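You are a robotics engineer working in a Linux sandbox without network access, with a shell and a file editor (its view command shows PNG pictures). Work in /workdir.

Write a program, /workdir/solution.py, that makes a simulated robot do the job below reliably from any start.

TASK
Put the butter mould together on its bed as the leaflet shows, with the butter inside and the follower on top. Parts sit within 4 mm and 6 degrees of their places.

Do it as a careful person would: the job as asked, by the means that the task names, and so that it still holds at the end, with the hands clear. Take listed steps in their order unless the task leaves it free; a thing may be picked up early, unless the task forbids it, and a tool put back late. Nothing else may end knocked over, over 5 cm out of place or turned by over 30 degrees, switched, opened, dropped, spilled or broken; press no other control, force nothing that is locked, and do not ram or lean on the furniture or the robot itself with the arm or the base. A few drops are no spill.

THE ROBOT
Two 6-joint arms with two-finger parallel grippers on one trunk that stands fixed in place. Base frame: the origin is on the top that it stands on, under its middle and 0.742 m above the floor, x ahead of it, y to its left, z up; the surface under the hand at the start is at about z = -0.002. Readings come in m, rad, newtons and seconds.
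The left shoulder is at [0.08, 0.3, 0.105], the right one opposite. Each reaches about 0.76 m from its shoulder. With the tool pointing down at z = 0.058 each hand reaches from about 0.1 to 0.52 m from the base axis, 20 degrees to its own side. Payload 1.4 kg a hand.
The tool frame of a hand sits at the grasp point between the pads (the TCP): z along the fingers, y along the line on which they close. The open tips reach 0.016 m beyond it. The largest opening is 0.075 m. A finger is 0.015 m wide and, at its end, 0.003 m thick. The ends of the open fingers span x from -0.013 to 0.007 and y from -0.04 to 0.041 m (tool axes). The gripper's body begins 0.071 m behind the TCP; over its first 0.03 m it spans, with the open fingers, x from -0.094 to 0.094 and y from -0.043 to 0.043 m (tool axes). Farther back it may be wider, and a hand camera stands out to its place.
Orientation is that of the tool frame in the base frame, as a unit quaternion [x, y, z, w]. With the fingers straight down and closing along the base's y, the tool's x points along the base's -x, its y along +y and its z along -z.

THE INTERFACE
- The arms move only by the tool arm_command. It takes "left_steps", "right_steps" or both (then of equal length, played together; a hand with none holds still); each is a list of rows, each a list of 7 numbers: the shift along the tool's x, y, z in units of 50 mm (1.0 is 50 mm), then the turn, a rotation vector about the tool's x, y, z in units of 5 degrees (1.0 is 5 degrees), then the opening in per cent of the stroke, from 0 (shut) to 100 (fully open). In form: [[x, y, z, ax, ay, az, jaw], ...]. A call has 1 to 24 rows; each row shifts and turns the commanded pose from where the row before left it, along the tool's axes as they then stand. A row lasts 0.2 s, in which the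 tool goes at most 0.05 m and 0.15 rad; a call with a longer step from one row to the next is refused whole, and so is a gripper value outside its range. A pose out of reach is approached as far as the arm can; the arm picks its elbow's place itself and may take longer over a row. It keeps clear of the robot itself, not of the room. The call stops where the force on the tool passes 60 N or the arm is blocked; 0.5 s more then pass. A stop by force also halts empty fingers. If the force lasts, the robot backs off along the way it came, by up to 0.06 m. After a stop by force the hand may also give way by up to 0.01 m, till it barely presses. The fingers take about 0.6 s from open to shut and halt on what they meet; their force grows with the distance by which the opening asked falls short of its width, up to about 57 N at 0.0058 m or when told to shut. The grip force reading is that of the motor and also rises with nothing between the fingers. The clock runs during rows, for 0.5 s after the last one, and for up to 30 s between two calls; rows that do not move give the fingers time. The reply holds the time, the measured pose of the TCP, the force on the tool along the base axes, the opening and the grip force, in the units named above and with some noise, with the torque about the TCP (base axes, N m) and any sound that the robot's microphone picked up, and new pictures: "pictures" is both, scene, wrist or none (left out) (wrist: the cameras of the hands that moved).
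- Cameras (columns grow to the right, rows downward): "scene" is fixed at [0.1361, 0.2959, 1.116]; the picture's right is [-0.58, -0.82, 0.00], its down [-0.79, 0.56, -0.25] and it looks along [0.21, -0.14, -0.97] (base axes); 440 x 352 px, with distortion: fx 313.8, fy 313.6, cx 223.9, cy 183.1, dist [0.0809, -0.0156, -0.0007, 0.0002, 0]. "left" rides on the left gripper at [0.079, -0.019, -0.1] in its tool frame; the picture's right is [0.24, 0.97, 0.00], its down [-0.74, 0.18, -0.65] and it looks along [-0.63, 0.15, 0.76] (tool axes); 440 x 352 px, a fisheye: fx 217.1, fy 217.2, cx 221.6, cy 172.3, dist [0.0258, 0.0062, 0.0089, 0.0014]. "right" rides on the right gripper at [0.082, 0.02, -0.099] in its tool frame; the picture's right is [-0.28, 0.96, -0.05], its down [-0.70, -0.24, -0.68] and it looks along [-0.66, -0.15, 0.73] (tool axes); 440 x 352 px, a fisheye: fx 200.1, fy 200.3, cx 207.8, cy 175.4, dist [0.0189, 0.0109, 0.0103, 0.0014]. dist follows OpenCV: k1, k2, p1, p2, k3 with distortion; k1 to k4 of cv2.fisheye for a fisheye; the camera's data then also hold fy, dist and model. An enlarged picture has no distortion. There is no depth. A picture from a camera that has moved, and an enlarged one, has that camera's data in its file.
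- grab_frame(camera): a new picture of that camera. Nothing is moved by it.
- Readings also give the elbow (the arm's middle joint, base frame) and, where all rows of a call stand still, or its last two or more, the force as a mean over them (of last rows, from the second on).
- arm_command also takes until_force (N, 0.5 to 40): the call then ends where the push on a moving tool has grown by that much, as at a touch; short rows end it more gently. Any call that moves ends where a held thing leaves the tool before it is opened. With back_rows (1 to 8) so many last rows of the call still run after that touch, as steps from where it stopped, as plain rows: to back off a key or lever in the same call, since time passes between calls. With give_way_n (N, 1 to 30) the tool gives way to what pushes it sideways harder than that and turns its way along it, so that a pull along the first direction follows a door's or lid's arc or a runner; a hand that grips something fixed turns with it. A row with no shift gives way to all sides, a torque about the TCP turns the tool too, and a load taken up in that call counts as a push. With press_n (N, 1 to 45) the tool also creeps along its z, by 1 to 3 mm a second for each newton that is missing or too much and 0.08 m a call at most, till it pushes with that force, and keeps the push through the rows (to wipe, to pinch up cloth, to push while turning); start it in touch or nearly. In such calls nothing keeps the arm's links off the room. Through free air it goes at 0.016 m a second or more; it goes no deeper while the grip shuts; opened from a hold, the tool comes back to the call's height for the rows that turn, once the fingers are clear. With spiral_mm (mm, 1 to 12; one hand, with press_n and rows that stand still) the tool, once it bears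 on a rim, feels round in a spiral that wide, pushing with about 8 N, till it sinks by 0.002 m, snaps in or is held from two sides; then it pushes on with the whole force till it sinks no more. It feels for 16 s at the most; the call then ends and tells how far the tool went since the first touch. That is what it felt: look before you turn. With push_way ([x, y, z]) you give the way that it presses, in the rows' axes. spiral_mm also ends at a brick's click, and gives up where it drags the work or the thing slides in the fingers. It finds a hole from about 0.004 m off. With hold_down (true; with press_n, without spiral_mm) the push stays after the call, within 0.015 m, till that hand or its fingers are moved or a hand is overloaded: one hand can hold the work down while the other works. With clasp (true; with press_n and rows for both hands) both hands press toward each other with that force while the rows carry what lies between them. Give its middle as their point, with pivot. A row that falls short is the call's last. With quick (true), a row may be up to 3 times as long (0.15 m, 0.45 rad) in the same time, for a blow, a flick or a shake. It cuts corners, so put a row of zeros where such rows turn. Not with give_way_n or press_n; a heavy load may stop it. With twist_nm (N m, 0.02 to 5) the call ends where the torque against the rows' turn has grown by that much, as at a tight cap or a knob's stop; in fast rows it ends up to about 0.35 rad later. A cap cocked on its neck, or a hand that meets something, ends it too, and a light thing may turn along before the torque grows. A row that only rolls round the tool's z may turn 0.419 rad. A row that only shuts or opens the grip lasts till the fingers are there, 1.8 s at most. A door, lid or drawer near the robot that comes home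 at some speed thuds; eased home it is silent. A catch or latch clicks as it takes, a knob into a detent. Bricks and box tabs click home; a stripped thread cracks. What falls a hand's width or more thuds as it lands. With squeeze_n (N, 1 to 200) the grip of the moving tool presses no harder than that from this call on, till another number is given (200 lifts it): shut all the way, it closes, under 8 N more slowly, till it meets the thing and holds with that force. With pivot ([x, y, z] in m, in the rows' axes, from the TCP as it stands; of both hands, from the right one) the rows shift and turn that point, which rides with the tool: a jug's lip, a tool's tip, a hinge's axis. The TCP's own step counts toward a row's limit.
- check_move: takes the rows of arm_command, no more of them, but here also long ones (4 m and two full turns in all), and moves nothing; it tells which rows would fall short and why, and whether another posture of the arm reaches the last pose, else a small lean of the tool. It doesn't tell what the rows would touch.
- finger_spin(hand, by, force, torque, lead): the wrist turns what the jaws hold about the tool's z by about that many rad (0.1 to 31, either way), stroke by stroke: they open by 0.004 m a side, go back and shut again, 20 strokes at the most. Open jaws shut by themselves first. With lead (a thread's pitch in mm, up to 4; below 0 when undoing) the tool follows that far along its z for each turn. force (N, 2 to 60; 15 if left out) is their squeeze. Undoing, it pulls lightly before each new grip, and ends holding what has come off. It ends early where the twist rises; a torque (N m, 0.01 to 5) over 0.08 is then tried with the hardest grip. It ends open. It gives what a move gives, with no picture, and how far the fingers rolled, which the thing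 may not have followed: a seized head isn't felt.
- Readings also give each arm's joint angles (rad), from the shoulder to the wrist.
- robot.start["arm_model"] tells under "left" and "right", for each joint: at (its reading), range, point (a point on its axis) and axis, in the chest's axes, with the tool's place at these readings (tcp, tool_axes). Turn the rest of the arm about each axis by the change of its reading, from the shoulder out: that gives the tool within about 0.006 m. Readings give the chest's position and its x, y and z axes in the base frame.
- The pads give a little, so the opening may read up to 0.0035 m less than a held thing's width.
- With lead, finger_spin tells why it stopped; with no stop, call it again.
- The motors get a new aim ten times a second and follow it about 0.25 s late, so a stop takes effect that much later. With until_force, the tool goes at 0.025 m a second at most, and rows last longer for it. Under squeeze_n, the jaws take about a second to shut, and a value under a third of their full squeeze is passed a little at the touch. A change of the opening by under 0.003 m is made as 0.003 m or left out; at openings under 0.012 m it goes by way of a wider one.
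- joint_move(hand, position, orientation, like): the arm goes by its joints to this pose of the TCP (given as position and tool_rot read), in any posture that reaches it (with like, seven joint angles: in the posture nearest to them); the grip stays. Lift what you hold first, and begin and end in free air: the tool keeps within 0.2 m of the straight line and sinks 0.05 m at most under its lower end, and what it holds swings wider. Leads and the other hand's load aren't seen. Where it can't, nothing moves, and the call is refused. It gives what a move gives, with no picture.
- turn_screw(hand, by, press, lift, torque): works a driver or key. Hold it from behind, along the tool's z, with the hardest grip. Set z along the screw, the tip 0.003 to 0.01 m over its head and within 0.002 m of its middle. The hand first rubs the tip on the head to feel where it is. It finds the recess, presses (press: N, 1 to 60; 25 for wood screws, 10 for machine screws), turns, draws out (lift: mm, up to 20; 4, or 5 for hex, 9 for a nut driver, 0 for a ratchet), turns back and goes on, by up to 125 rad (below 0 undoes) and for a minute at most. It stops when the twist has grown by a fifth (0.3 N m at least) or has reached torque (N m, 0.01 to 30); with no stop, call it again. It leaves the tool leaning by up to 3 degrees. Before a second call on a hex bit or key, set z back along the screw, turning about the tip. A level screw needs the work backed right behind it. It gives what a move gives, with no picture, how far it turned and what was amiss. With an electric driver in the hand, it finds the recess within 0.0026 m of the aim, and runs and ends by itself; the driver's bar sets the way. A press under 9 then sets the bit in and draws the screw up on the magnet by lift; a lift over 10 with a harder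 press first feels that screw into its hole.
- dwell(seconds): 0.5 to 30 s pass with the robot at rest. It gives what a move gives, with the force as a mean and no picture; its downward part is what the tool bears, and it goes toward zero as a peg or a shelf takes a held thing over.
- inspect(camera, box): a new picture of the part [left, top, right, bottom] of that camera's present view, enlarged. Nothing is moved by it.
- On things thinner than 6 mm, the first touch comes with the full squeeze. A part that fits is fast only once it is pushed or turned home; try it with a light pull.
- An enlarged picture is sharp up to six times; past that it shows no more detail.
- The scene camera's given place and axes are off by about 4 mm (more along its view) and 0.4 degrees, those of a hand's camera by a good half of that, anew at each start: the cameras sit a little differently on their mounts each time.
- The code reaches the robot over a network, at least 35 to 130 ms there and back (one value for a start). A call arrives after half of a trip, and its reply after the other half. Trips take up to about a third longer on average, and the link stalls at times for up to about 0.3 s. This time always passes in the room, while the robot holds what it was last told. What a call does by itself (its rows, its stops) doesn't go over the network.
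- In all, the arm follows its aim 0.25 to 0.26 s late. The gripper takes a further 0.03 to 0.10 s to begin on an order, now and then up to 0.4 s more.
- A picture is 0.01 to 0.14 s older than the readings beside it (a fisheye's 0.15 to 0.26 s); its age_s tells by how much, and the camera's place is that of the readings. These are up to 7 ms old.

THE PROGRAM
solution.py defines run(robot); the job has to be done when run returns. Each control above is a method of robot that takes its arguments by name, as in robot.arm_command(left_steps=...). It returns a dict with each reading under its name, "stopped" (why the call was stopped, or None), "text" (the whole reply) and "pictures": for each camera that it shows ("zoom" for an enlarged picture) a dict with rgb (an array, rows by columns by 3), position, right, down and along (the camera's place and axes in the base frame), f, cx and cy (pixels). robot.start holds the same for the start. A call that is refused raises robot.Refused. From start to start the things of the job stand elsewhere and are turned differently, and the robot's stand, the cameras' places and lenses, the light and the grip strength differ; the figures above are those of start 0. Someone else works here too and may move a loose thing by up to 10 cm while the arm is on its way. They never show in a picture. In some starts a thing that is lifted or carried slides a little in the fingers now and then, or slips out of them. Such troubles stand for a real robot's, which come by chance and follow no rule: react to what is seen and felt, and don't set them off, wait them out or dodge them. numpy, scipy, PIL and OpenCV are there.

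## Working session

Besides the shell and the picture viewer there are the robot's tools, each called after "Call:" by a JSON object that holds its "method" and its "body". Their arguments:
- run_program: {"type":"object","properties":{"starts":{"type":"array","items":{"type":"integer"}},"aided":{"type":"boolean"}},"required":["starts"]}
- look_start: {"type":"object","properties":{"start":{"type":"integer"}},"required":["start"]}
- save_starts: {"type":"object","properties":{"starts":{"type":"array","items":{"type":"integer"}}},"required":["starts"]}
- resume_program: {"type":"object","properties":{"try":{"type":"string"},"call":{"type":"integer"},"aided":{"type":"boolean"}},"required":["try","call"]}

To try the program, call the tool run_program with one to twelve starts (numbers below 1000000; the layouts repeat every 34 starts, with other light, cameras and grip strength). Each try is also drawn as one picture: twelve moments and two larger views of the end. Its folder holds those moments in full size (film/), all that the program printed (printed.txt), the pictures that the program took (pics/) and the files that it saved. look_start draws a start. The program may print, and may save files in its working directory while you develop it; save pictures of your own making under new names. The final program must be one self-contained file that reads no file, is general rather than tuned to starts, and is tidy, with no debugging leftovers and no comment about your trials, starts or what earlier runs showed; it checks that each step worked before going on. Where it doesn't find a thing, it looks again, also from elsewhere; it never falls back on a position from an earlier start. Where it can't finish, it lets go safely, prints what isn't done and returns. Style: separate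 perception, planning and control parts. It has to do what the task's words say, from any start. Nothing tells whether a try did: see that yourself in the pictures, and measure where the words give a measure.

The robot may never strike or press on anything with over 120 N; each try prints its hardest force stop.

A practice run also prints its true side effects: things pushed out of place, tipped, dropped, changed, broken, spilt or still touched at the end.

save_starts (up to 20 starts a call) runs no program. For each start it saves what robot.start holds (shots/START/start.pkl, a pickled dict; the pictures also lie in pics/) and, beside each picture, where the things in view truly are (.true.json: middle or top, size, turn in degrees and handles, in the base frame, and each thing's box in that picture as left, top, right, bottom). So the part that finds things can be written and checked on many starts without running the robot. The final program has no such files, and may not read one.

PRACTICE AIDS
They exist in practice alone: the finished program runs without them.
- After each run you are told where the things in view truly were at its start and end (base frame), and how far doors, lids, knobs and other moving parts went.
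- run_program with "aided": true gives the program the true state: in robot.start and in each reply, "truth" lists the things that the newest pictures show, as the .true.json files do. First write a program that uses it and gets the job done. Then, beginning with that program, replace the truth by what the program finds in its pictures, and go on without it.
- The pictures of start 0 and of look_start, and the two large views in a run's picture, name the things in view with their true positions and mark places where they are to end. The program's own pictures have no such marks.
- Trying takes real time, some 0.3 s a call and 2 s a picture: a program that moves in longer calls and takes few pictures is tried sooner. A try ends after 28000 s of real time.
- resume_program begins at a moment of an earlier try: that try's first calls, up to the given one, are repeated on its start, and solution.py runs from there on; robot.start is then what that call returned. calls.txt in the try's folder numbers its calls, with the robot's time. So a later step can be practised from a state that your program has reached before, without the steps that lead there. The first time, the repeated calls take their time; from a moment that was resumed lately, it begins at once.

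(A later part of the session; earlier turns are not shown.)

```bash
cd /workdir && cat src/d_vision.py src/e_search.py
```

```text
# ======================================================================================
# Perception
# ======================================================================================

class Picture:
    """One picture with its lens; frame is the camera's pose, robot lists the solids that may be in its way."""

    def __init__(self, data, frame, robot=()):
        self.rgb, self.frame, self.robot = np.ascontiguousarray(data["rgb"]), frame, list(robot)
        self.table = np.zeros(3)
        self.focal = np.array([data["f"], data.get("fy", data["f"])])
        self.middle = np.array([data["cx"], data["cy"]]) - 0.5
        self.fisheye = data.get("model") == "fisheye"
        self.dist = np.array(data.get("dist", np.zeros(4)), float)[:4 if self.fisheye else 2]
        self.size = np.array(self.rgb.shape[1::-1])
        self.smooth = cv2.GaussianBlur(self.rgb.astype(np.float32), (0, 0), 0.7)
        self.valid = np.zeros(self.rgb.shape[:2], bool)
        self.valid[2:-2, 2:-2] = True
        if self.fisheye:
            rows, columns = np.indices(self.valid.shape)
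            self.valid &= np.hypot(columns - self.middle[0], rows - self.middle[1]) < 1.02 * self.focal[0]

    @staticmethod
    def placed(data):
        """The camera pose that comes with a picture."""
        axes = np.stack([data["right"], data["down"], data["along"]], 1)
        return pose(Rotation.from_matrix(axes).as_matrix(), data["position"])

    def reduced(self, times):
        rgb = cv2.resize(self.rgb, None, fx=1 / times, fy=1 / times, interpolation=cv2.INTER_AREA)
        (f, fy), (cx, cy) = self.focal / times, (self.middle + 0.5) / times
        lens = dict(f=f, fy=fy, cx=cx, cy=cy, dist=self.dist, model="fisheye" if self.fisheye else None)
        return Picture(dict(lens, rgb=rgb), self.frame, self.robot)

    def bent(self, r):
        return r * (1 + sum(k * r ** (2 * i + 2) for i, k in enumerate(self.dist)))

    def project(self, points):
        p = apply(inverse(self.frame.world), points)
        aside = np.maximum(np.hypot(p[..., 0], p[..., 1]), 1e-9)
        if self.fisheye:
            r = np.minimum(np.arctan2(aside, p[..., 2]), 1.8)
        else:
            r = np.minimum(aside / np.maximum(p[..., 2], 1e-6), 1.3 if self.dist.any() else 20)
        return self.middle + self.focal * p[..., :2] * (self.bent(r) / aside)[..., None]

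    def rays(self, pixels):
        flat = (np.asarray(pixels, float) - self.middle) / self.focal
        r = seen = np.maximum(norm(flat), 1e-9)
        for _ in range(5):
            r = r * seen / self.bent(r)
        angle = r if self.fisheye else np.arctan(r)
        local = np.concatenate([flat * (np.sin(angle) / seen)[..., None], np.cos(angle)[..., None]], -1)
        return local @ self.frame.world[:3, :3].T

    @property
    def eye(self):
        return self.frame.world[:3, 3]

    def on_level(self, pixels, height):
        """Where the pixels' rays meet a level plane; far away if they do not."""
        rays = self.rays(pixels)
        return self.eye + rays * ((height - self.eye[2]) / np.minimum(rays[..., 2], -1e-3))[..., None]

    def shows(self, pixels):
        at = np.clip(np.rint(pixels), 0, self.size - 1).astype(int)
        return self.valid[at[..., 1], at[..., 0]]


def sample(image, pixels):
    """Interpolates an image at an array of pixel positions."""
    flat = np.asarray(pixels, np.float32).reshape(-1, 2)
    grid = np.concatenate([flat, np.zeros((512 - len(flat) % 512, 2), np.float32)]).reshape(-1, 512, 2)
    values = cv2.remap(image, grid, None, cv2.INTER_LINEAR, borderMode=cv2.BORDER_REPLICATE)
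    return values.reshape((-1,) + image.shape[2:])[:len(flat)].reshape(np.shape(pixels)[:-1] + image.shape[2:])


def cast(bodies, eye, rays):
    """For each ray, one over the length to its first hit, the material and the index of the body (or -1)."""
    near, material, which = np.zeros(len(rays)), np.full(len(rays), TABLE), np.full(len(rays), -1)
    for i, body in enumerate(bodies):
        back = inverse(body.world)
        hit, stuff = body.shape.cast(apply(back, eye), rays @ back[:3, :3].T)
        first = hit > near
        near[first], material[first], which[first] = hit[first], stuff[first], i
    return near, material, which


class Outline:
    """The edges of some bodies that a picture should show, and the edges found beside them."""

    PEAKS = 6

    def __init__(self, picture, bodies, others, gap=3.0):
        self.picture, self.bodies = picture, bodies
        eye, found = picture.eye, []
        for i, body in enumerate(bodies):
            world = body.world
            points, tangents = body.shape.edges(apply(inverse(world), eye))
            found.append(np.column_stack([apply(world, points), tangents @ world[:3, :3].T, np.full(len(points), i)]))
        rows = np.concatenate(found)
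        pixels = picture.project(rows[:, :3])
        keep = picture.shows(pixels) & (norm(np.cross(unit(rows[:, :3] - eye), rows[:, 3:6])) > 0.15)
        rows, pixels = rows[keep], pixels[keep]
        everything = list(bodies) + [body for body in others if body not in bodies] + picture.robot
        rays = rows[:, :3] - eye
        keep = np.flatnonzero(cast(everything, eye, rays)[0] < 1 + 0.6 * MM / norm(rays))
        keep = keep[np.unique(np.rint(pixels[keep] / gap) @ (1, 4096), return_index=True)[1]]
        rows, pixels = rows[keep], pixels[keep]
        along = unit(picture.project(rows[:, :3] + 0.1 * MM * rows[:, 3:6]) - pixels)
        normals = along[:, ::-1] * (1, -1)
        beside = np.concatenate([pixels + step * normals for step in (-1.5, 1.5)])
        sides = cast(everything, eye, picture.rays(beside))[1].reshape(2, -1)
        fingers = np.array([body.kind == "finger" for body in bodies])[rows[:, 6].astype(int)]
        keep = (sides == ROBOT).sum(0) == fingers
        self.points, self.owner = rows[keep, :3], rows[keep, 6].astype(int)
        self.pixels, self.normals, self.along, self.sides = pixels[keep], normals[keep], along[keep], sides[:, keep]

    def slopes(self, frames):
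        """How far each edge point moves across its edge, in pixels, for a twist of each frame."""
        steps = self.picture.project(self.points[:, None] + 0.01 * MM * np.eye(3)) - self.pixels[:, None]
        pull = (steps * self.normals[:, None]).sum(2) / (0.01 * MM)
        columns = []
        for frame in frames:
            world = frame.world
            sign = np.array([frame in body.lineage() for body in self.bodies], float)[self.owner]
            sign = (sign - (frame in self.picture.frame.lineage()))[:, None]
            columns += [sign * (pull @ world[:3, :3]), sign * (np.cross(self.points - world[:3, 3], pull) @ world[:3, :3])]
        return np.concatenate(columns, 1)

    def search(self, reach):
        """The offsets and merits of the best edges within reach pixels across each edge point."""
        steps = np.arange(-reach - 3, reach + 4)
        track = self.pixels[:, None] + steps[:, None] * self.normals[:, None]
        strips = [sample(self.picture.smooth, track + k * self.along[:, None]) for k in (-1.5, 0, 1.5)]
        mean = sum(strips) / 3
        shiny = ((self.sides == BRASS).sum(0) == 1)[:, None, None]      # only warmth tells where brass ends
        level = np.where(shiny, mean, ndimage.uniform_filter1d(mean, 9, axis=1)) + 10
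        rise, heed = np.gradient(mean, axis=1), np.where(shiny, (0, 1, 0), 1).astype(np.float32)
        across = (rise / level) @ TINT_AXES.T * heed
        slant = norm(((strips[2] - strips[0]) / 3 / level) @ TINT_AXES.T * heed)
        strength, sharp = norm(across), norm(rise @ TINT_AXES.T)
        merit = np.clip(strength - 0.006, 0, None) / (strength + 0.025)
        merit *= np.clip(1.3 - 1.5 * slant / (strength + 0.005), 0, 1) * self.picture.shows(track)
        change = TINTS[self.sides[1]] - TINTS[self.sides[0]]
        agree = (unit(across) * unit(change)[:, None]).sum(2)
        merit *= np.where(norm(change)[:, None] > 0.25, np.clip(0.6 + 0.7 * agree, 0.12, 1), 0.7)
        before, here, after = sharp[:, 2:-4], sharp[:, 3:-3], sharp[:, 4:-2]
        merit = merit[:, 3:-3] * ((here > before) & (here >= after))
        offset = steps[3:-3] + np.clip((after - before) / np.maximum(4 * here - 2 * (before + after), 1e-6), -1, 1)
        best = np.argsort(-merit, 1)[:, :min(self.PEAKS, reach)]
        return np.take_along_axis(offset, best, 1), np.take_along_axis(merit, best, 1)


def spread(shifts, turns):
    """The covariance of a pose from its standard deviations in mm and degrees."""
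    return np.diag(np.concatenate([np.broadcast_to(shifts, 3) * MM, np.broadcast_to(turns, 3) * DEG]) ** 2)


class Fit:
    """Moves free frames until the bodies' edges lie on the edges in the pictures.

    free maps each frame to the covariance of its present pose. The unknowns are counted in
    standard deviations, so that this prior knowledge weighs in as a plain sum of squares.
    """

    WEIGHT = 0.35

    def __init__(self, pictures, bodies, others, free):
        self.pictures, self.bodies, self.others = pictures, list(bodies), others
        self.frames = list(free)
        self.first = [frame.local for frame in self.frames]
        self.basis = np.zeros((6 * len(free), 6 * len(free)))
        for i, covariance in enumerate(free.values()):
            values, vectors = np.linalg.eigh(covariance)
            self.basis[6 * i:6 * i + 6, 6 * i:6 * i + 6] = vectors * np.sqrt(np.maximum(values, 0))
        self.basis = self.basis[:, np.abs(self.basis).max(0) > 1e-9]
        self.state = np.zeros(self.basis.shape[1])
        self.stiffness = np.eye(len(self.state))

    def gather(self, gap, reach=None):
        self.outlines = [Outline(picture, self.bodies, self.others, gap) for picture in self.pictures]
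        self.slopes = np.concatenate([outline.slopes(self.frames) for outline in self.outlines]) @ self.basis
        if reach is None:
            reach = int(np.clip(2.5 * np.percentile(norm(self.slopes), 85), 5, 45)) if len(self.slopes) else 5
        offsets, merits = zip(*[outline.search(reach) for outline in self.outlines])
        self.offsets, self.merits = np.concatenate(offsets).astype(np.float32), np.concatenate(merits).astype(np.float32)
        self.owner = np.concatenate([outline.owner for outline in self.outlines])
        self.gathered = self.state
        return reach

    def pulls(self, states, blur):
        misses = self.offsets.T[:, None] - ((states - self.gathered) @ self.slopes.T).astype(np.float32)
        return misses, self.merits.T[:, None] * np.exp(misses ** 2 * np.float32(-0.5 / blur ** 2))

    def scores(self, states, blur):
        return self.pulls(states, blur)[1].max(0).sum(1) - 0.5 * (states ** 2).sum(1)

    def descend(self, states, blur, rounds):
        size = len(self.state)
        squares = (self.slopes[:, :, None] * self.slopes[:, None]).reshape(-1, size * size)
        for _ in range(rounds):
            misses, weights = self.pulls(states, blur)
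            weight = weights.max(0) * self.WEIGHT / min(blur, 2.0) ** 2
            miss = (weights ** 2 * misses).sum(0) / ((weights ** 2).sum(0) + 1e-12)
            stiffness = (weight @ squares).reshape(-1, size, size) + np.eye(size)
            states = states + np.linalg.solve(stiffness, ((weight * miss) @ self.slopes - states)[..., None])[..., 0]
        self.stiffness = stiffness[0]
        return states

    def adopt(self, state):
        self.state = state
        for frame, first, twist in zip(self.frames, self.first, (self.basis @ state).reshape(-1, 6)):
            frame.local = nudged(first, twist)

    def resume(self):
        """Goes on from where other fits have moved the frames to."""
        twists = np.concatenate([twist_between(first, frame.local) for first, frame in zip(self.first, self.frames)])
        self.adopt(np.linalg.lstsq(self.basis, twists, rcond=None)[0])
        return self

    def undo(self):
        self.adopt(0 * self.state)

    def search(self, tries=400):
        """Looks through all poses that the prior allows."""
        blur = max(self.gather(6.0) / 6, 1.5)
        states = np.random.default_rng(0).normal(size=(tries, len(self.state))) * np.linspace(0.2, 1.2, tries)[:, None]
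        states = np.vstack([self.state, states[np.argsort(-self.scores(states, blur))[:24]]])
        while blur > 1.1:
            states = self.descend(states, blur, 3)
            blur *= 0.65
        self.adopt(states[np.argmax(self.scores(states, 1.3))])
        return self

    def refine(self, blurs=(2.0, 1.0)):
        for blur in blurs:
            self.gather(3.0, 5)
            self.adopt(self.descend(self.descend(self.state[None], blur, 4), 0.8 * blur, 4)[0])
        return self

    def support(self, *bodies):
        """How well the edges of these bodies, or of all, were found (0 to 1), and how many points tell so."""
        merit = self.pulls(self.state[None], 1.0)[1].max(0)[0]
        if bodies:
            merit = merit[np.isin(self.owner, [self.bodies.index(body) for body in bodies])]
        return merit.sum() / max(len(merit), 1), len(merit)

    def covariance(self, frame):
        rows = self.basis[6 * self.frames.index(frame):][:6]
        return rows @ np.linalg.inv(self.stiffness) @ rows.T


def likeness(tints, material):
    """From 1 for a tint, counted from the table's, that suits the material, to -1 for one that does not."""
    suits, table = (-0.5 * (((tints - TINTS[i]) / TINT_SPREADS[i]) ** 2).sum(-1) for i in (material, TABLE))
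    return np.tanh(0.6 * (suits - np.maximum(table + 2.5, -4.5))).astype(np.float32)


class TopView:
    """A picture laid flat on the table's plane, in which things are sought by colour and silhouette."""

    STEP = 1.25 * MM

    def __init__(self, picture, level, low, high):
        self.picture, self.level, self.low, self.eye = picture, level, np.array(low, float), picture.eye
        cells = np.ceil((np.array(high) - low) / (4 * self.STEP)).astype(int)
        grid = np.stack(np.meshgrid(*(low[i] + (np.arange(cells[i]) + 0.5) * 4 * self.STEP for i in (0, 1)), level), -1)[:, :, 0]
        pixels = picture.project(grid)
        shown = picture.shows(pixels)
        shown[shown] = cast(picture.robot, self.eye, grid[shown] - self.eye)[0] < 1
        self.shown = np.kron(shown, np.ones((4, 4), bool))
        self.tints = tint(sample(picture.smooth, cv2.resize(pixels, None, fx=4, fy=4)))
        picture.table = self.commonest(self.tints[2::4, 2::4][shown])
        self.tints -= picture.table

    @staticmethod
    def commonest(tints):
        middle = np.median(tints, 0) if len(tints) else np.zeros(3)
        for _ in range(12):
            weights = np.exp(-0.5 * (((tints - middle) / (0.3, 0.1, 0.06)) ** 2).sum(1))
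            middle = (weights @ tints + 1e-9 * middle) / (weights.sum() + 1e-9)
        return middle

    def bare(self, points):
        """The share of bare table round each point."""
        plain = (norm((self.tints + (0.12, 0, 0)) / (0.38, 0.16, 0.09)) < 1) & self.shown
        return sample(np.pad(cv2.blur(np.float32(plain), (12, 12)), 1), (points - self.low) / self.STEP + 0.5)

    def paint(self, canvas, body, value, low, step):
        for hull in body.shape.hulls:
            rays = apply(body.world, hull) - self.eye
            drop = self.level - self.eye[2]
            flat = self.eye[:2] + rays[:, :2] * (drop / np.minimum(rays[:, 2:], 0.1 * drop))
            cv2.fillConvexPoly(canvas, cv2.convexHull(np.int32(((flat - low) / step - 0.5) * 8)), value, shift=3)

    def guesses(self, bodies, rests, known, count):
        """The likeliest poses of bodies[0], on which the other bodies ride, as (score, pose)."""
        first, shape = bodies[0], bodies[0].shape
        coarse = int(np.clip(np.sort(np.ptp(shape.corners, axis=0))[1] / (17 * self.STEP), 1, 8))
        step, corner = coarse * self.STEP, self.low - (coarse - 1) * self.STEP / 2
        free = self.shown[::coarse, ::coarse].astype(np.uint8)
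        for body in known:
            self.paint(free, body, 0, corner, step)
        free = cv2.erode(free, np.ones((3, 3), np.uint8), iterations=2 // coarse)
        maps = {material: likeness(self.tints[::coarse, ::coarse], material) * free
                for material in {body.shape.materials[0] for body in bodies}}
        blobs = cv2.morphologyEx(np.uint8(np.max(list(maps.values()), 0) > 0), cv2.MORPH_OPEN, np.ones((3, 3), np.uint8))
        reach = int(shape.radius / step) + 2
        density = cv2.blur(blobs.astype(np.float32), (reach, reach)) * blobs
        saved, found = first.local, []
        for _ in range(25):
            _, most, _, seed = cv2.minMaxLoc(density)
            if most < 0.1:
                break
            cv2.circle(density, seed, int(1.5 * reach), 0, -1)
            spot = np.append(corner + (np.array(seed) + 0.5) * step, self.level)
            for rest in rests:
                found += self.match(bodies, rest, spot, seed, maps, reach, step)
        first.local = saved
        return sorted(found, key=lambda guess: -guess[0])[:count]

    def match(self, bodies, rest, spot, seed, maps, reach, step):
        """Slides the silhouette, in many headings, round a seed; gives the best two."""
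        bodies[0].local = shift(*spot) @ rest
        top = max(apply(body.world, body.shape.corners)[:, 2].max() for body in bodies) - self.level
        smear = (spot - self.eye)[:2] * top / max(self.eye[2] - self.level - top, 0.3 * top) / 2
        smear = np.rint(np.clip(smear / step, -2 * reach, 2 * reach))
        size, slack = 2 * (reach + np.abs(smear).astype(int)) + 11, int(1.8 * reach)
        start = np.array(seed) + smear - size // 2 - slack
        windows = {material: cv2.warpAffine(values, np.column_stack([np.eye(2), -start]), tuple(size + 2 * slack))
                   for material, values in maps.items()}
        found = []
        for angle in np.arange(0, 360, 12) * DEG:
            bodies[0].local = shift(*spot) @ turn(z=angle) @ rest
            canvas = np.zeros(size[::-1], np.uint8)
            for body in bodies:
                self.paint(canvas, body, int(body.shape.materials[0]), spot[:2] + (smear - size / 2) * step, step)
            rim = (cv2.dilate(canvas, np.ones((7, 7), np.uint8)) > 0) & (canvas == 0)
            scores = sum(cv2.matchTemplate(window, np.float32(0.65 * (canvas == material) / max((canvas > 0).sum(), 1)
                                                              - 0.35 * rim / max(rim.sum(), 1) / len(windows)), cv2.TM_CCORR)
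                         for material, window in windows.items())
            _, score, _, at = cv2.minMaxLoc(scores)
            found.append((score, shift(*((np.array(at) - slack) * step)) @ bodies[0].local))
        best = max(range(len(found)), key=lambda i: found[i][0])
        other = max((found[(best + k) % len(found)] for k in range(4, len(found) - 3)), key=lambda guess: guess[0])
        return [found[best], other]


def colour_match(picture, body, others):
    """How well the body's colour fills its silhouette and no more (-1 to 1), and the share of it that shows."""
    pixels = picture.project(apply(body.world, body.shape.corners))
    size = np.ptp(pixels, axis=0)
    step = max(np.sqrt(size.prod()) / 50, 1.0)
    grid = np.stack(np.meshgrid(*(pixels[:, i].min() + np.arange(-4, size[i] / step + 5) * step for i in (0, 1))), -1)
    rays = picture.rays(grid.reshape(-1, 2))
    own, (near, _, which) = cast([body], picture.eye, rays)[0], cast(others + picture.robot, picture.eye, rays)
    inside, shown = (own > 0).reshape(grid.shape[:2]), picture.shows(grid)
    seen = (own > near).reshape(inside.shape) & shown
    rim = ndimage.binary_dilation(inside, iterations=4) & ~ndimage.binary_dilation(inside) & shown
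    rim &= (which < 0).reshape(inside.shape)
    tints = tint(sample(picture.smooth, grid)) - picture.table
    like = likeness(tints, body.shape.materials[0])
    if body.kind == "butter" and norm(picture.eye - body.centre) > 0.22:      # unlike wood, its top is plain
        heights = (picture.eye[2] + rays[:, 2] / np.maximum(own, 0.01)).reshape(inside.shape)
        top = ndimage.binary_erosion(seen & (heights > body.centre[2] + 0.018), iterations=3)
        if top.sum() > 30: debug("top", tints[top].std(0), tints[top].mean(0))
        if top.sum() > 30 and tints[top, 0].std() > 0.07:
            return -0.5, seen.sum() / (inside.sum() + 1)
    score = 0.6 * like[seen].sum() / (seen.sum() + 1) - 0.4 * like[rim].sum() / (rim.sum() + 1)
    return score, seen.sum() / (inside.sum() + 1)


class Calibration:
    """Learns where one hand truly is when its motors give a certain reading.

    The error, a twist of the tool, is linear in unknown joint offsets, sags and a misplaced foot.
    What these leave over is taken to be alike in like postures: a Gaussian process.
    """

    MASSES = np.array([1.2, 0.6, 0.4, 0.6])     # kg at elbow, wrist pitch, wrist yaw and palm
    PLAY = np.array([2.2, 0.6, 0.8, 1.0, 1.3, 1.7]) / 1000

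    def __init__(self, kin):
        self.kin, self.seen, self.rows, self.values = kin, [], [], np.zeros(0)
        self.gram = np.zeros((0, 0))

    def features(self, read, load):
        q = self.kin.solve(read)
        jacobian, points = self.kin.jacobian(q), self.kin.chain(q + 1e-4 * np.eye(7, 6))
        heights = np.column_stack([points[0][:, 1:, 2], (points[1] @ (-0.044, 0, -0.09, 1))[:, 2]]) @ self.MASSES
        weight, payload = (heights[:6] - heights[6]) / 1e-4, load * read[2, :3] @ jacobian[:3]
        soft = np.array([0, 1, 1.5, 4, 4, 4]) * 2 * DEG
        linear = np.column_stack([jacobian * 2 * DEG, jacobian * soft * weight, jacobian * soft * payload,
                                  carry(inverse(read) @ shift(*self.kin.foot)) @ np.sqrt(spread(6, 0.6)),
                                  np.append((read[:3, 3] - self.kin.foot) @ read[:3, :3], (0, 0, 0)) * 0.008,
                                  np.sqrt(spread(1.5, 0.4))])
        jitter = (jacobian * self.PLAY ** 2) @ jacobian.T + spread(0.2, 0.05)
        return q, linear, np.column_stack([jacobian * 0.15 * DEG, np.sqrt(spread(0.5, 0.1))]), jitter

    @staticmethod
    def kernel(a, b):
        return a[1] @ b[1].T + np.exp(-norm(a[0] - b[0]) / 0.8) * a[2] @ b[2].T

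    def links(self, features):
        return np.concatenate([np.zeros((0, 6))] + [rows @ self.kernel(old, features) for rows, old in zip(self.rows, self.seen)])

    def error(self, read, load):
        """The expected twist from the reading to the true pose, and its covariance."""
        features = self.features(read, load)
        links = self.links(features)
        gain = self.inverse @ links if len(links) else links
        return gain.T @ self.values, self.kernel(features, features) + features[3] - links.T @ gain

    def learn(self, read, load, true, doubt):
        """Takes in a pose, with its covariance, that a fit has made of the expected one."""
        mean, prior = self.error(read, load)
        root = np.linalg.inv(np.linalg.cholesky(prior))
        left, axes = np.linalg.eigh(root @ doubt @ root.T)
        left, axes = np.maximum(left[left < 0.9], 1e-5), axes.T[left < 0.9] @ root
        weights = np.sqrt(1 / left - 1)
        rows, features = weights[:, None] * axes, self.features(read, load)
        values = rows @ mean + rows @ (twist_between(read, true) - mean) / (1 - left)
        links = self.links(features) @ rows.T
        own = rows @ (self.kernel(features, features) + features[3]) @ rows.T + np.eye(len(rows))
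        self.gram = np.block([[self.gram, links], [links.T, own]])
        self.inverse, self.values = np.linalg.inv(self.gram), np.append(self.values, values)
        self.seen.append(features)
        self.rows.append(rows)
```

```bash
cd /workdir && cat src/f_scene.py
```

```text
class Stance(Frame):
    """The true tool pose of an arm at one reading, with the camera and the solids that ride on it."""

    def __init__(self, limb, read, opening):
        super().__init__()
        self.limb, self.read, self.opening, self.load = limb, read, opening, limb.load
        self.expect()
        figure = limb.figure
        self.camera = Frame(figure.mount, self)
        links = inverse(self.local) @ figure.link_poses(figure.kin.solve(self.local))
        self.solids = [Body("robot", shape, shift(y=sign * opening / 2), self) for sign, shape in figure.gloves.items()]
        self.solids += [Body("robot", shape, where, self) for shape, where in zip([figure.PALM, *figure.LINKS], [None, *links])]
        self.bracket = [Body("robot", figure.CAMERA, None, self.camera), Body("robot", figure.stalk, None, self)]

    def expect(self):
        error, self.doubt = self.limb.calibration.error(self.read, self.load)
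        self.local = nudged(self.read, error)


class Limb:
    """What is known of one arm."""

    def __init__(self, hand, start):
        self.hand, self.held, self.load, self.width, self.stance = hand, None, 0.0, 0.0, None
        self.figure = Figure(hand, inverse(self.reading(start)) @ Picture.placed(start["pictures"][hand]))
        self.kin, self.calibration = self.figure.kin, Calibration(self.figure.kin)
        self.update(start)

    def reading(self, reply):
        return pose(Rotation.from_quat(reply[self.hand + "_tool_rot"]).as_matrix(), reply[self.hand + "_position"])

    def update(self, reply):
        read, opening, old = self.reading(reply), reply[self.hand + "_grip_width"], self.stance
        if not old or abs(opening - old.opening) > MM or norm(twist_between(old.read, read) * (1, 1, 1, 0.07, 0.07, 0.07)) > 0.4 * MM:
            self.stance = Stance(self, read, opening)
        if self.held:
            self.held.parent = self.stance

    @property
    def tool(self):
        return self.stance.local

    @property
    def posture(self):
        return self.kin.solve(self.tool)

    @property
    def cargo(self):
        """Points of the held part in the tool's frame."""
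        return apply(self.held.local, dots(self.held.shape)) if self.held else None

    def take(self, part):
        part.attach(self.stance)
        self.held, self.load, self.width = part, Kit.MASSES[part.kind], self.stance.opening

    def still_holds(self):
        return self.stance.opening > max(0.35 * self.width, 2.5 * MM)

    def let_go(self):
        if self.held:
            self.held.attach(None)
        self.held, self.load = None, 0.0

    def reading_for(self, tool):
        """What the motors will read when the tool is truly at this pose."""
        read = tool
        for _ in range(3):
            read = tool @ inverse(nudged(np.eye(4), self.calibration.error(read, self.load)[0]))
        return read


class Cameras:
    """Takes pictures and gives each its place."""

    def __init__(self, robot, limbs):
        self.robot, self.limbs, self.stand = robot, limbs, robot_stand()
        self.fixed = Frame(Picture.placed(robot.start["pictures"]["scene"]))
        self.fixed.doubt = spread((3, 3, 6), 0.35)
        self.lenses = {name: Picture(data, None) for name, data in robot.start["pictures"].items()}

    def frame(self, name):
        return self.fixed if name == "scene" else self.limbs[name].stance.camera

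    def solids(self, name):
        return self.stand + [solid for limb in self.limbs.values()
                             for solid in limb.stance.solids + limb.stance.bracket * (limb.hand != name)]

    def lens(self, name):
        """A picture that serves to tell where things would show."""
        self.lenses[name].frame = self.frame(name)
        return self.lenses[name]

    def whole(self, name):
        return Picture(self.robot.grab_frame(camera=name)["pictures"][name], self.frame(name), self.solids(name))

    def part(self, name, low, high):
        size = self.lenses[name].size
        box = [int(v) for v in (*np.clip(low, 0, size - 30), *np.clip(high, 30, size))]
        try:
            return Picture(self.robot.inspect(camera=name, box=box)["pictures"]["zoom"], self.frame(name), self.solids(name))
        except self.robot.Refused:
            debug("REFUSED", name, box)
            return self.whole(name)

    def close_up(self, name, points):
        pixels = self.lens(name).project(points)
        middle, half = (pixels.min(0) + pixels.max(0)) / 2, np.clip(np.ptp(pixels, axis=0) / 2 + 8, 32, 110)
        return self.part(name, middle - half, middle + half)

    def close_ups(self, points):
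        """A close-up from each camera that has some of the points in sight."""
        pictures = []
        for name in self.lenses:
            lens = self.lens(name)
            shown = lens.shows(lens.project(points))
            if (shown & (cast(self.solids(name), lens.eye, points - lens.eye)[0] < 1)).mean() > 0.15:
                pictures.append(self.close_up(name, points[shown]))
        return pictures

    def mosaic(self, name, points, zoom=3):
        """The whole view, enlarged, and pieced together from sharp parts where it shows the points."""
        data = self.robot.grab_frame(camera=name)["pictures"][name]
        lens, rgb = self.lens(name), cv2.resize(data["rgb"], None, fx=zoom, fy=zoom, interpolation=cv2.INTER_CUBIC)
        pixels = lens.project(points)
        pixels = np.vstack([pixels[lens.shows(pixels)], lens.middle])
        low, high = np.maximum(pixels.min(0) - 8, 0), np.minimum(pixels.max(0) + 8, lens.size)
        counts = np.ceil((high - low) * zoom / lens.size).astype(int)
        for cell in np.ndindex(*counts):
            a, b = (np.rint(low + (high - low) * (np.array(cell) + k) / counts).astype(int) for k in (0, 1))
            if ((pixels >= a) & (pixels < b)).all(1).sum() < 4:
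                continue
            tile = self.part(name, a - 3, b + 3)
            grid = np.stack(np.meshgrid(np.arange(a[0], b[0]), np.arange(a[1], b[1])), -1)
            source = cv2.resize(tile.project(lens.eye + lens.rays(grid)), None, fx=zoom, fy=zoom)
            blurred, sharp = rgb[a[1] * zoom:b[1] * zoom, a[0] * zoom:b[0] * zoom], sample(tile.rgb, source)
            good = tile.shows(source) & np.kron(lens.shows(grid), np.ones((zoom, zoom), bool))
            if good.any():
                blurred[good] = np.clip(sharp[good] * (blurred[good].mean(0) / (sharp[good].mean(0) + 0.01)), 0, 255)
        larger = {key: data[key] * zoom for key in ("f", "fy", "cx", "cy") if key in data}
        return Picture(dict(data, rgb=rgb, **larger), self.frame(name), self.solids(name))

    def measure_mount(self, name):
        """Finds a hand camera's true place from where it sees its own fingers."""
        stance, figure = self.limbs[name].stance, self.limbs[name].figure
        fingers = [Body("finger", shape, shift(y=sign * stance.opening / 2), stance) for sign, shape in figure.fingers.items()]
        picture = self.close_up(name, np.concatenate([apply(finger.world, finger.shape.corners) for finger in fingers]))
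        picture.robot = []
        fit = Fit([picture], fingers, [], {stance.camera: spread((1.5, 1.5, 3), 0.12)}).search().refine()
        if fit.support()[0] < 0.35:
            fit.undo()
        figure.mount = stance.camera.local


def level_doubt(body, shifts, turns):
    """The covariance of a body's pose from deviations of its middle along and about the world's axes."""
    into = carry(inverse(body.world) @ shift(*body.centre))
    return into @ spread(shifts, turns) @ into.T


def area(centre, radius, level):
    """A grid of points on and above a round patch of the table."""
    steps = np.linspace(-radius, radius, 27)
    return np.array([(centre[0] + x, centre[1] + y, level + z)
                     for x in steps for y in steps for z in (0, 0.06) if np.hypot(x, y) <= radius])


class Scene:
    """Where everything is. The world frame is the base frame, pinned to the bolted-down bed."""

    WORK_MIDDLE, WORK_RADIUS = np.array([0.33, 0.0]), 0.62
    CELL = 0.01
    LOOSE = ("butter", "follower", "block", "bar", "bar", "pin", "pin")

    def __init__(self, cameras):
        self.cameras, self.level = cameras, -0.004
        self.kit, self.bed, self.holder, self.bodies = Kit(1.0), None, None, []
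        self.cells = np.stack(np.meshgrid(np.arange(-10, 90), np.arange(-70, 70)), -1) * self.CELL
        self.bare = np.zeros(self.cells.shape[:2], np.float32)
        self.interest = np.zeros(self.bare.shape)       # how likely it is that something missing lies there
        self.lost = []

    def of_kind(self, kind):
        return [body for body in self.bodies if body.kind == kind]

    def top_view(self, picture, centre=WORK_MIDDLE, radius=WORK_RADIUS):
        return TopView(picture, self.level, np.maximum(centre[:2] - radius, (-0.12, -1)), centre[:2] + radius)

    def is_bare(self, points):
        """Tells for each point whether a camera has seen the bare table under it."""
        return sample(self.bare, (points[..., :2] - self.cells[0, 0]) / self.CELL) > 0.6

    def sight_bed(self, picture):
        """The pose, as seen in one picture, of a bed of standard size."""
        bed, best = self.kit.body("bed"), (0.3, None, None)
        for _, guess in self.top_view(picture).guesses([bed], self.kit.rests("bed"), [], 4):
            for degrees in (0, 180):
                bed.local = guess @ self.kit.at(degrees=degrees)
                sight = np.append(apply(inverse(bed.local), picture.eye), (0, 0, 0)) * 0.045
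                fit = Fit([picture], [bed], [], {bed: spread(6, (2, 2, 4)) + np.outer(sight, sight)})
                support, count = fit.search(1000).search().refine().support()
                if count > 150 and support > best[0]:
                    best = support, bed.local, fit.covariance(bed)
        return best

    def find_bed(self, pictures):
        """Finds the bed's place and the kit's size, and by the bed the cameras' true places."""
        sights = [(picture, *self.sight_bed(picture)) for picture in pictures]
        sights = sorted([sight for sight in sights if sight[2] is not None], key=lambda sight: -sight[1])
        if not sights:
            return False
        first = sights[0][2]
        sights = [sight for sight in sights if norm(twist_between(first, sight[2]) * (5, 5, 0, 5, 5, 5)) < 1]

        def placed(values):
            return shift(*values[:2], values[2] + 22 * MM * values[4]) @ turn(z=values[3])

        def scaled(picture, seen, scale):
            return pose(seen[:3, :3], picture.eye + scale * (seen[:3, 3] - picture.eye))

        def misfit(values):
            out = [(values[2] - self.level) / 0.005, (values[4] - 1) / 0.05]
            for picture, _, seen, doubt in sights:
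                mover = picture.frame.lineage()[-1]
                into = carry(inverse(seen) @ mover.world)
                root = np.linalg.cholesky(into @ mover.doubt @ into.T + 4 * doubt)
                out += list(np.linalg.solve(root, twist_between(placed(values), scaled(picture, seen, values[4]))))
            return out

        values = optimize.least_squares(misfit, [*first[:2, 3], self.level, heading(first), 1.0], loss="soft_l1", f_scale=2).x
        self.level, self.kit = values[2], Kit(values[4])
        self.bed = self.kit.body("bed", placed(values))
        self.bodies.append(self.bed)
        away = (self.cells - values[:2]) @ self.bed.local[:2, :2] - (0, 0.04)
        self.interest = np.exp(-((away / (0.48, 0.3)) ** 4).sum(-1))
        for picture, _, seen, _ in sights:
            self.register(picture, self.bed.local @ inverse(scaled(picture, seen, values[4])) @ picture.frame.lineage()[-1].local)
        return True

    def register(self, picture, guess=None):
        """Corrects a camera's place by the things whose places are known."""
        mover = picture.frame.lineage()[-1]
        if isinstance(mover, Stance):
            mover.expect()
        fit = Fit([picture], self.marks(), self.bodies, {mover: mover.doubt})
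        if guess is None:
            fit.search(1500).search()
        else:
            mover.local = guess
        support, count = fit.resume().refine().support()
        if support < 0.25 or count < 60:
            fit.undo()
            return False
        self.trust(fit, mover)
        return True

    def marks(self):
        return [body for body in self.bodies if body.kind != "leaflet" and not isinstance(body.parent, Stance)]

    @staticmethod
    def trust(fit, mover):
        mover.doubt = fit.covariance(mover)
        if isinstance(mover, Stance):
            mover.limb.calibration.learn(mover.read, mover.load, mover.local, mover.doubt)

    def find_holder(self, pictures):
        holder = self.kit.body("holder")
        boards = [self.kit.body(kind, where, holder) for kind, where in self.kit.in_holder()]
        if self.seek([holder] + boards, [self.top_view(picture, self.bed.centre, 0.55) for picture in pictures]):
            self.holder = holder
            for board in boards:
                board.attach(None)
                board.doubt = spread((2, 1.5, 1), (1, 0.5, 1))

    def find_leaflet(self, pictures):
        """Breeds places, headings and sizes of the card till it is white inside and not white around."""
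        across, along = np.array([-40, -14, -5, 5, 14, 40, 110]), np.linspace(-0.9, 0.9, 7)
        spots = [(sign * (210 - d), 153 + 153 * t, d) for sign in (-1, 1) for d in across for t in along]
        spots += [(210 * t, 153 + sign * (153 - d), d) for sign in (-1, 1) for d in across for t in along]
        x, up, inside = np.array(spots).T
        points = np.column_stack([x, np.where(up > 0, 0.5, 1) * up, 0.866 * np.maximum(up, 0)]) * MM
        maps = []
        for picture in pictures:
            small = picture.reduced(3)
            coarse = np.stack(np.meshgrid(*(np.arange(1.5, n, 4) for n in small.size)), -1)
            free = cast(small.robot + self.bodies, small.eye, small.rays(coarse.reshape(-1, 2)))[2] < 0
            free = cv2.resize(np.float32(free).reshape(coarse.shape[:2]), tuple(small.size)) * small.valid
            white = (tint(small.rgb) - picture.table) @ (1, -0.8, 0)
            white = np.tanh(4 * white / np.clip(np.percentile(white, 98), 0.25, 0.7) - 2)
            maps.append((small, np.float32(white * free)))

        def scores(trials):
            turned = np.einsum("nij,pj->npi", axis_turns(2, trials[:, 2]), points) * trials[:, 3, None, None]
            placed = turned + np.column_stack([trials[:, :2], np.full(len(trials), self.level)])[:, None]
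            whites = sum(sample(white, small.project(placed)) for small, white in maps)
            return whites @ np.where(inside > 0, 1, -0.7) / len(points) - 3 * (trials[:, 3] - 1) ** 2

        random = np.random.default_rng(0)
        middle = np.array([*self.bed.centre[:2], heading(self.bed.local), 1.0])
        trials = middle + random.uniform(-1, 1, (4000, 4)) * (0.75, 0.75, 0.7, 0.07)
        for width in np.geomspace(1.2, 0.05, 20):
            trials = trials[np.argsort(-scores(trials))[:30]]
            steps = random.normal(size=(450, 4)) * (0.04, 0.04, 0.15, 0.04) * width
            trials = np.vstack([trials, np.repeat(trials, 15, 0) + steps])
        x, y, angle, scale = trials[0]
        debug("found", "leaflet", scores(trials[:1]), scale)
        if scores(trials[:1])[0] > 0.15:
            self.bodies.append(leaflet(scale, shift(x, y, self.level) @ turn(z=angle)))

    def evidence(self, picture, group, doubt):
        """Fits a group to one picture and tells how much speaks for it there, or against it if below zero."""
        support, count = Fit([picture], group, self.bodies, {group[0]: doubt}).search().refine().support()
        colour, share = colour_match(picture, group[0], self.bodies + group[1:])
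        debug("ev", support, count, colour, share)
        return (support + colour - 0.8 - 2 * max(0.27 - support, 0)) * min(count / 60, 1) * share

    def seek(self, group, views):
        """Finds group[0], on which the others ride, anywhere in the views, and adds them to the scene."""
        body, best, tried = group[0], (0.1, None, None), []
        tilt = dict(butter=4, follower=4, pin=8).get(body.kind, 1)
        before = [old for old in self.lost if old.kind == body.kind]
        guesses = [(*guess, view.picture) for view in views
                   for guess in view.guesses(group, self.kit.rests(body.kind, bool(before)), self.bodies, 8)]
        if before:
            places = [old.local for old in before] + [self.bed.local @ seat for seat in self.kit.seats().get(body.kind, [])]
            places = [where for where in places if all(norm(apply(where, body.shape.centre) - other.centre) > 0.01 for other in self.bodies)]
            guesses += [(1.0, where, view.picture) for where in places for view in views]
        for score, guess, picture in sorted(guesses, key=lambda g: -g[0])[:20 + 10 * len(before)]:
            body.local = guess
            doubt = level_doubt(body, (5, 5, tilt / 2), (tilt, tilt, 7))
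            worth = self.evidence(picture, group, doubt) if score > 0.3 else -1
            where = body.local
            if worth < 0 or any(norm(twist_between(old, where) * (20, 20, 20, 1, 1, 1)) < 0.1 for old in tried):
                continue
            tried.append(where)
            for other in [view.picture for view in views if view.picture is not picture]:
                worth += max(self.evidence(other, group, doubt), -0.3)
                body.local = where
            debug("seek", body.kind, score, worth, body.centre)
            if worth > best[0]:
                best = worth, where, doubt
        if best[1] is None:
            return False
        debug("found", body.kind, best[0])
        body.local, body.doubt = best[1], best[2] / 2
        self.bodies += group
        self.lost = [old for old in self.lost if old not in before[:1]]
        return True

    def lose(self, body):
        """Forgets where a thing is; it will be sought first round its last place."""
        debug("LOST", body.kind, body.world)
        self.bodies.remove(body)
        self.lost.append(body)
        self.interest += 5 * np.exp(-(norm(self.cells - body.centre[:2]) / 0.14) ** 2)

    def blind_spots(self):
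        """Points of the table on which something missing may lie, and weights that tell how likely that is."""
        points = np.pad(self.cells.reshape(-1, 2), ((0, 0), (0, 1)), constant_values=self.level + 0.008)
        weights = self.interest * (gaps_between(self.bodies + self.cameras.stand, points) > 0).reshape(self.bare.shape)
        weights = (weights ** 2 / (ndimage.uniform_filter(weights, 9) + 1e-9)).ravel()
        chosen, counts = np.unique(np.searchsorted(np.cumsum(weights), np.arange(0.5, 200) / 200 * weights.sum()), return_counts=True)
        return points[chosen], counts.astype(float)

    def note(self, view):
        """Keeps track of where the table has been seen, and how closely."""
        points, picture = np.pad(self.cells, ((0, 0), (0, 0), (0, 1)), constant_values=self.level + 0.008), view.picture
        bare, rays = view.bare(self.cells), points - view.eye
        hidden = cast(self.bodies + picture.robot, view.eye, rays.reshape(-1, 3))[0].reshape(bare.shape) > 1
        closeness = np.minimum(0.3 / norm(rays), 1) ** 2 * picture.shows(picture.project(points))
        self.interest *= 1 - np.maximum(0.7 * bare ** 3, np.where(hidden, 0.25, 0.8) * closeness)
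        self.bare = np.maximum(self.bare, bare)

    def missing(self):
        found = [body.kind for body in self.bodies]
        wanted = ("bed", "holder", "leaflet") + ("side", "side", "end", "end") * bool(self.holder) + self.LOOSE
        return [kind for i, kind in enumerate(wanted) if wanted[:i + 1].count(kind) > found.count(kind)]

    def survey(self, pictures):
        """Looks in the pictures for all that has not been found yet."""
        if not self.bed and not self.find_bed(pictures):
            return
        placed = [picture for picture in pictures if self.register(picture)]
        if not self.holder:
            self.find_holder(placed)
            placed = [picture for picture in pictures if picture in placed or self.register(picture)]
        placed = [picture for picture in pictures if picture in placed or np.trace(picture.frame.lineage()[-1].doubt) < 1e-3]
        views = [self.top_view(picture, self.bed.centre, 0.55) for picture in placed]
        if "leaflet" in self.missing() and placed:
            self.find_leaflet(placed)
        for kind in self.missing():
            if kind in Kit.MASSES:
                self.seek([self.kit.body(kind)], views)
        for view in views:
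            self.note(view)

    def balance(self, picture):
        """Finds the table's tint in a picture."""
        pixels = np.stack(np.meshgrid(*(np.linspace(0, n, 30) for n in picture.size)), -1).reshape(-1, 2)
        pixels = pixels[picture.shows(pixels)]
        near = norm(picture.on_level(pixels, self.level) - self.bed.centre) < 0.55
        pixels = pixels[near & (cast(self.bodies + picture.robot, picture.eye, picture.rays(pixels))[2] < 0)]
        picture.table = TopView.commonest(tint(sample(picture.smooth, pixels)))
        return picture

    def locate(self, body, limb, doubt, site=None):
        """Measures a thing, lying or held, against the hand and a site; False if it is not about there."""
        points = body.shape.corners + np.sign(body.shape.corners - body.shape.centre) * 6 * MM
        points = np.concatenate([apply(where, points) for where in (body.world, site) if where is not None])
        pictures = [self.balance(self.cameras.whole(limb.hand))] + self.cameras.close_ups(points)
        debug_save("look", (self, body, limb, doubt, pictures), self.kit)
        found = self.measure(body, limb, doubt, pictures)
        if found and body.kind == "side" and site is None:
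            self.face(body, pictures)
        return found

    def measure(self, body, limb, doubt, pictures):
        stance, wide, held = limb.stance, pictures[0], body is limb.held
        stance.expect()
        marks = sorted([mark for mark in self.marks() if mark is not body],
                       key=lambda mark: norm(mark.centre - body.centre) - mark.shape.radius)
        marks = [mark for mark in marks if wide.shows(wide.project(apply(mark.world, mark.shape.corners))).any()][:7]
        free = {picture.frame.lineage()[-1]: picture.frame.lineage()[-1].doubt + spread(0.3, 0.02) for picture in pictures}
        free.update({mark: mark.doubt for mark in marks if mark is not self.bed})
        free.update({stance: stance.doubt, body: doubt})
        fit = Fit(pictures, [body] + marks, self.bodies, free)
        if marks or not held:
            Fit([wide], marks + [body] * (not held), self.bodies, {stance: 2 * stance.doubt}).search().refine((2.0,))
        Fit(pictures, [body], self.bodies, {body: doubt}).search(800).search()
        fit.resume().refine((3.0, 2.0, 1.0))
        strays = [mark for mark in marks if mark is not self.bed and fit.support(mark)[0] < 0.24 and fit.support(mark)[1] > 50]
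        debug("marks", *["%s:%.2f/%d" % (m.kind[:3], *fit.support(m)) for m in marks])
        if strays:
            fit.bodies = [other for other in fit.bodies if other not in strays]
            fit.refine((3.0, 1.0))
        support, count = fit.support(body)
        colour, share = colour_match(wide, body, [other for other in self.bodies if other is not body])
        debug("look", body.kind, "held" * held, len(pictures), support, count, colour, share, "all", fit.support()[0], "body", md(twist_between(fit.first[fit.frames.index(body)], body.local)), "hand", md(twist_between(fit.first[fit.frames.index(stance)], stance.local)))
        if count < 25 or support + 0.5 * share * min(colour - 0.2, 0) < 0.23:
            fit.undo()
            return False
        self.trust(fit, stance)
        for frame, first in zip(fit.frames, fit.first):
            if frame is body or frame in fit.bodies and fit.support(frame)[1] > 80:
                frame.doubt, frame.misses = fit.covariance(frame) + level_doubt(frame, 0.4, 0.2), 0
            elif frame is not stance:
                frame.local = first
        for mark in strays:
            self.follow(mark, pictures)
        return True

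    def follow(self, mark, pictures):
        """Finds a thing again that has shifted a little, or else counts it as missed."""
        fit = Fit(pictures, [mark], self.bodies, {mark: level_doubt(mark, (8, 8, 1), (1, 1, 6))}).search(800).search().refine()
        support, count = fit.support()
        debug("follow", mark.kind, support, count, md(twist_between(fit.first[0], mark.local)))
        if support > 0.38 and count > 80:
            mark.doubt, mark.misses = level_doubt(mark, 2, 1), 0
        else:
            fit.undo()
            mark.misses += 1

    def face(self, side, pictures):
        """Settles which way round a long side is; only its housings and mortises tell."""
        first, options = side.local, []
        for flip in self.kit.flips("side"):
            side.local = first @ flip
            support, count = Fit(pictures, [side], self.bodies, {side: level_doubt(side, 1, 0.5)}).refine().support()
            options.append(((support - 0.2) * count + 8 * (not options), side.local))
        debug("face", [option[0] for option in options])
        side.local = max(options, key=lambda option: option[0])[1]
```

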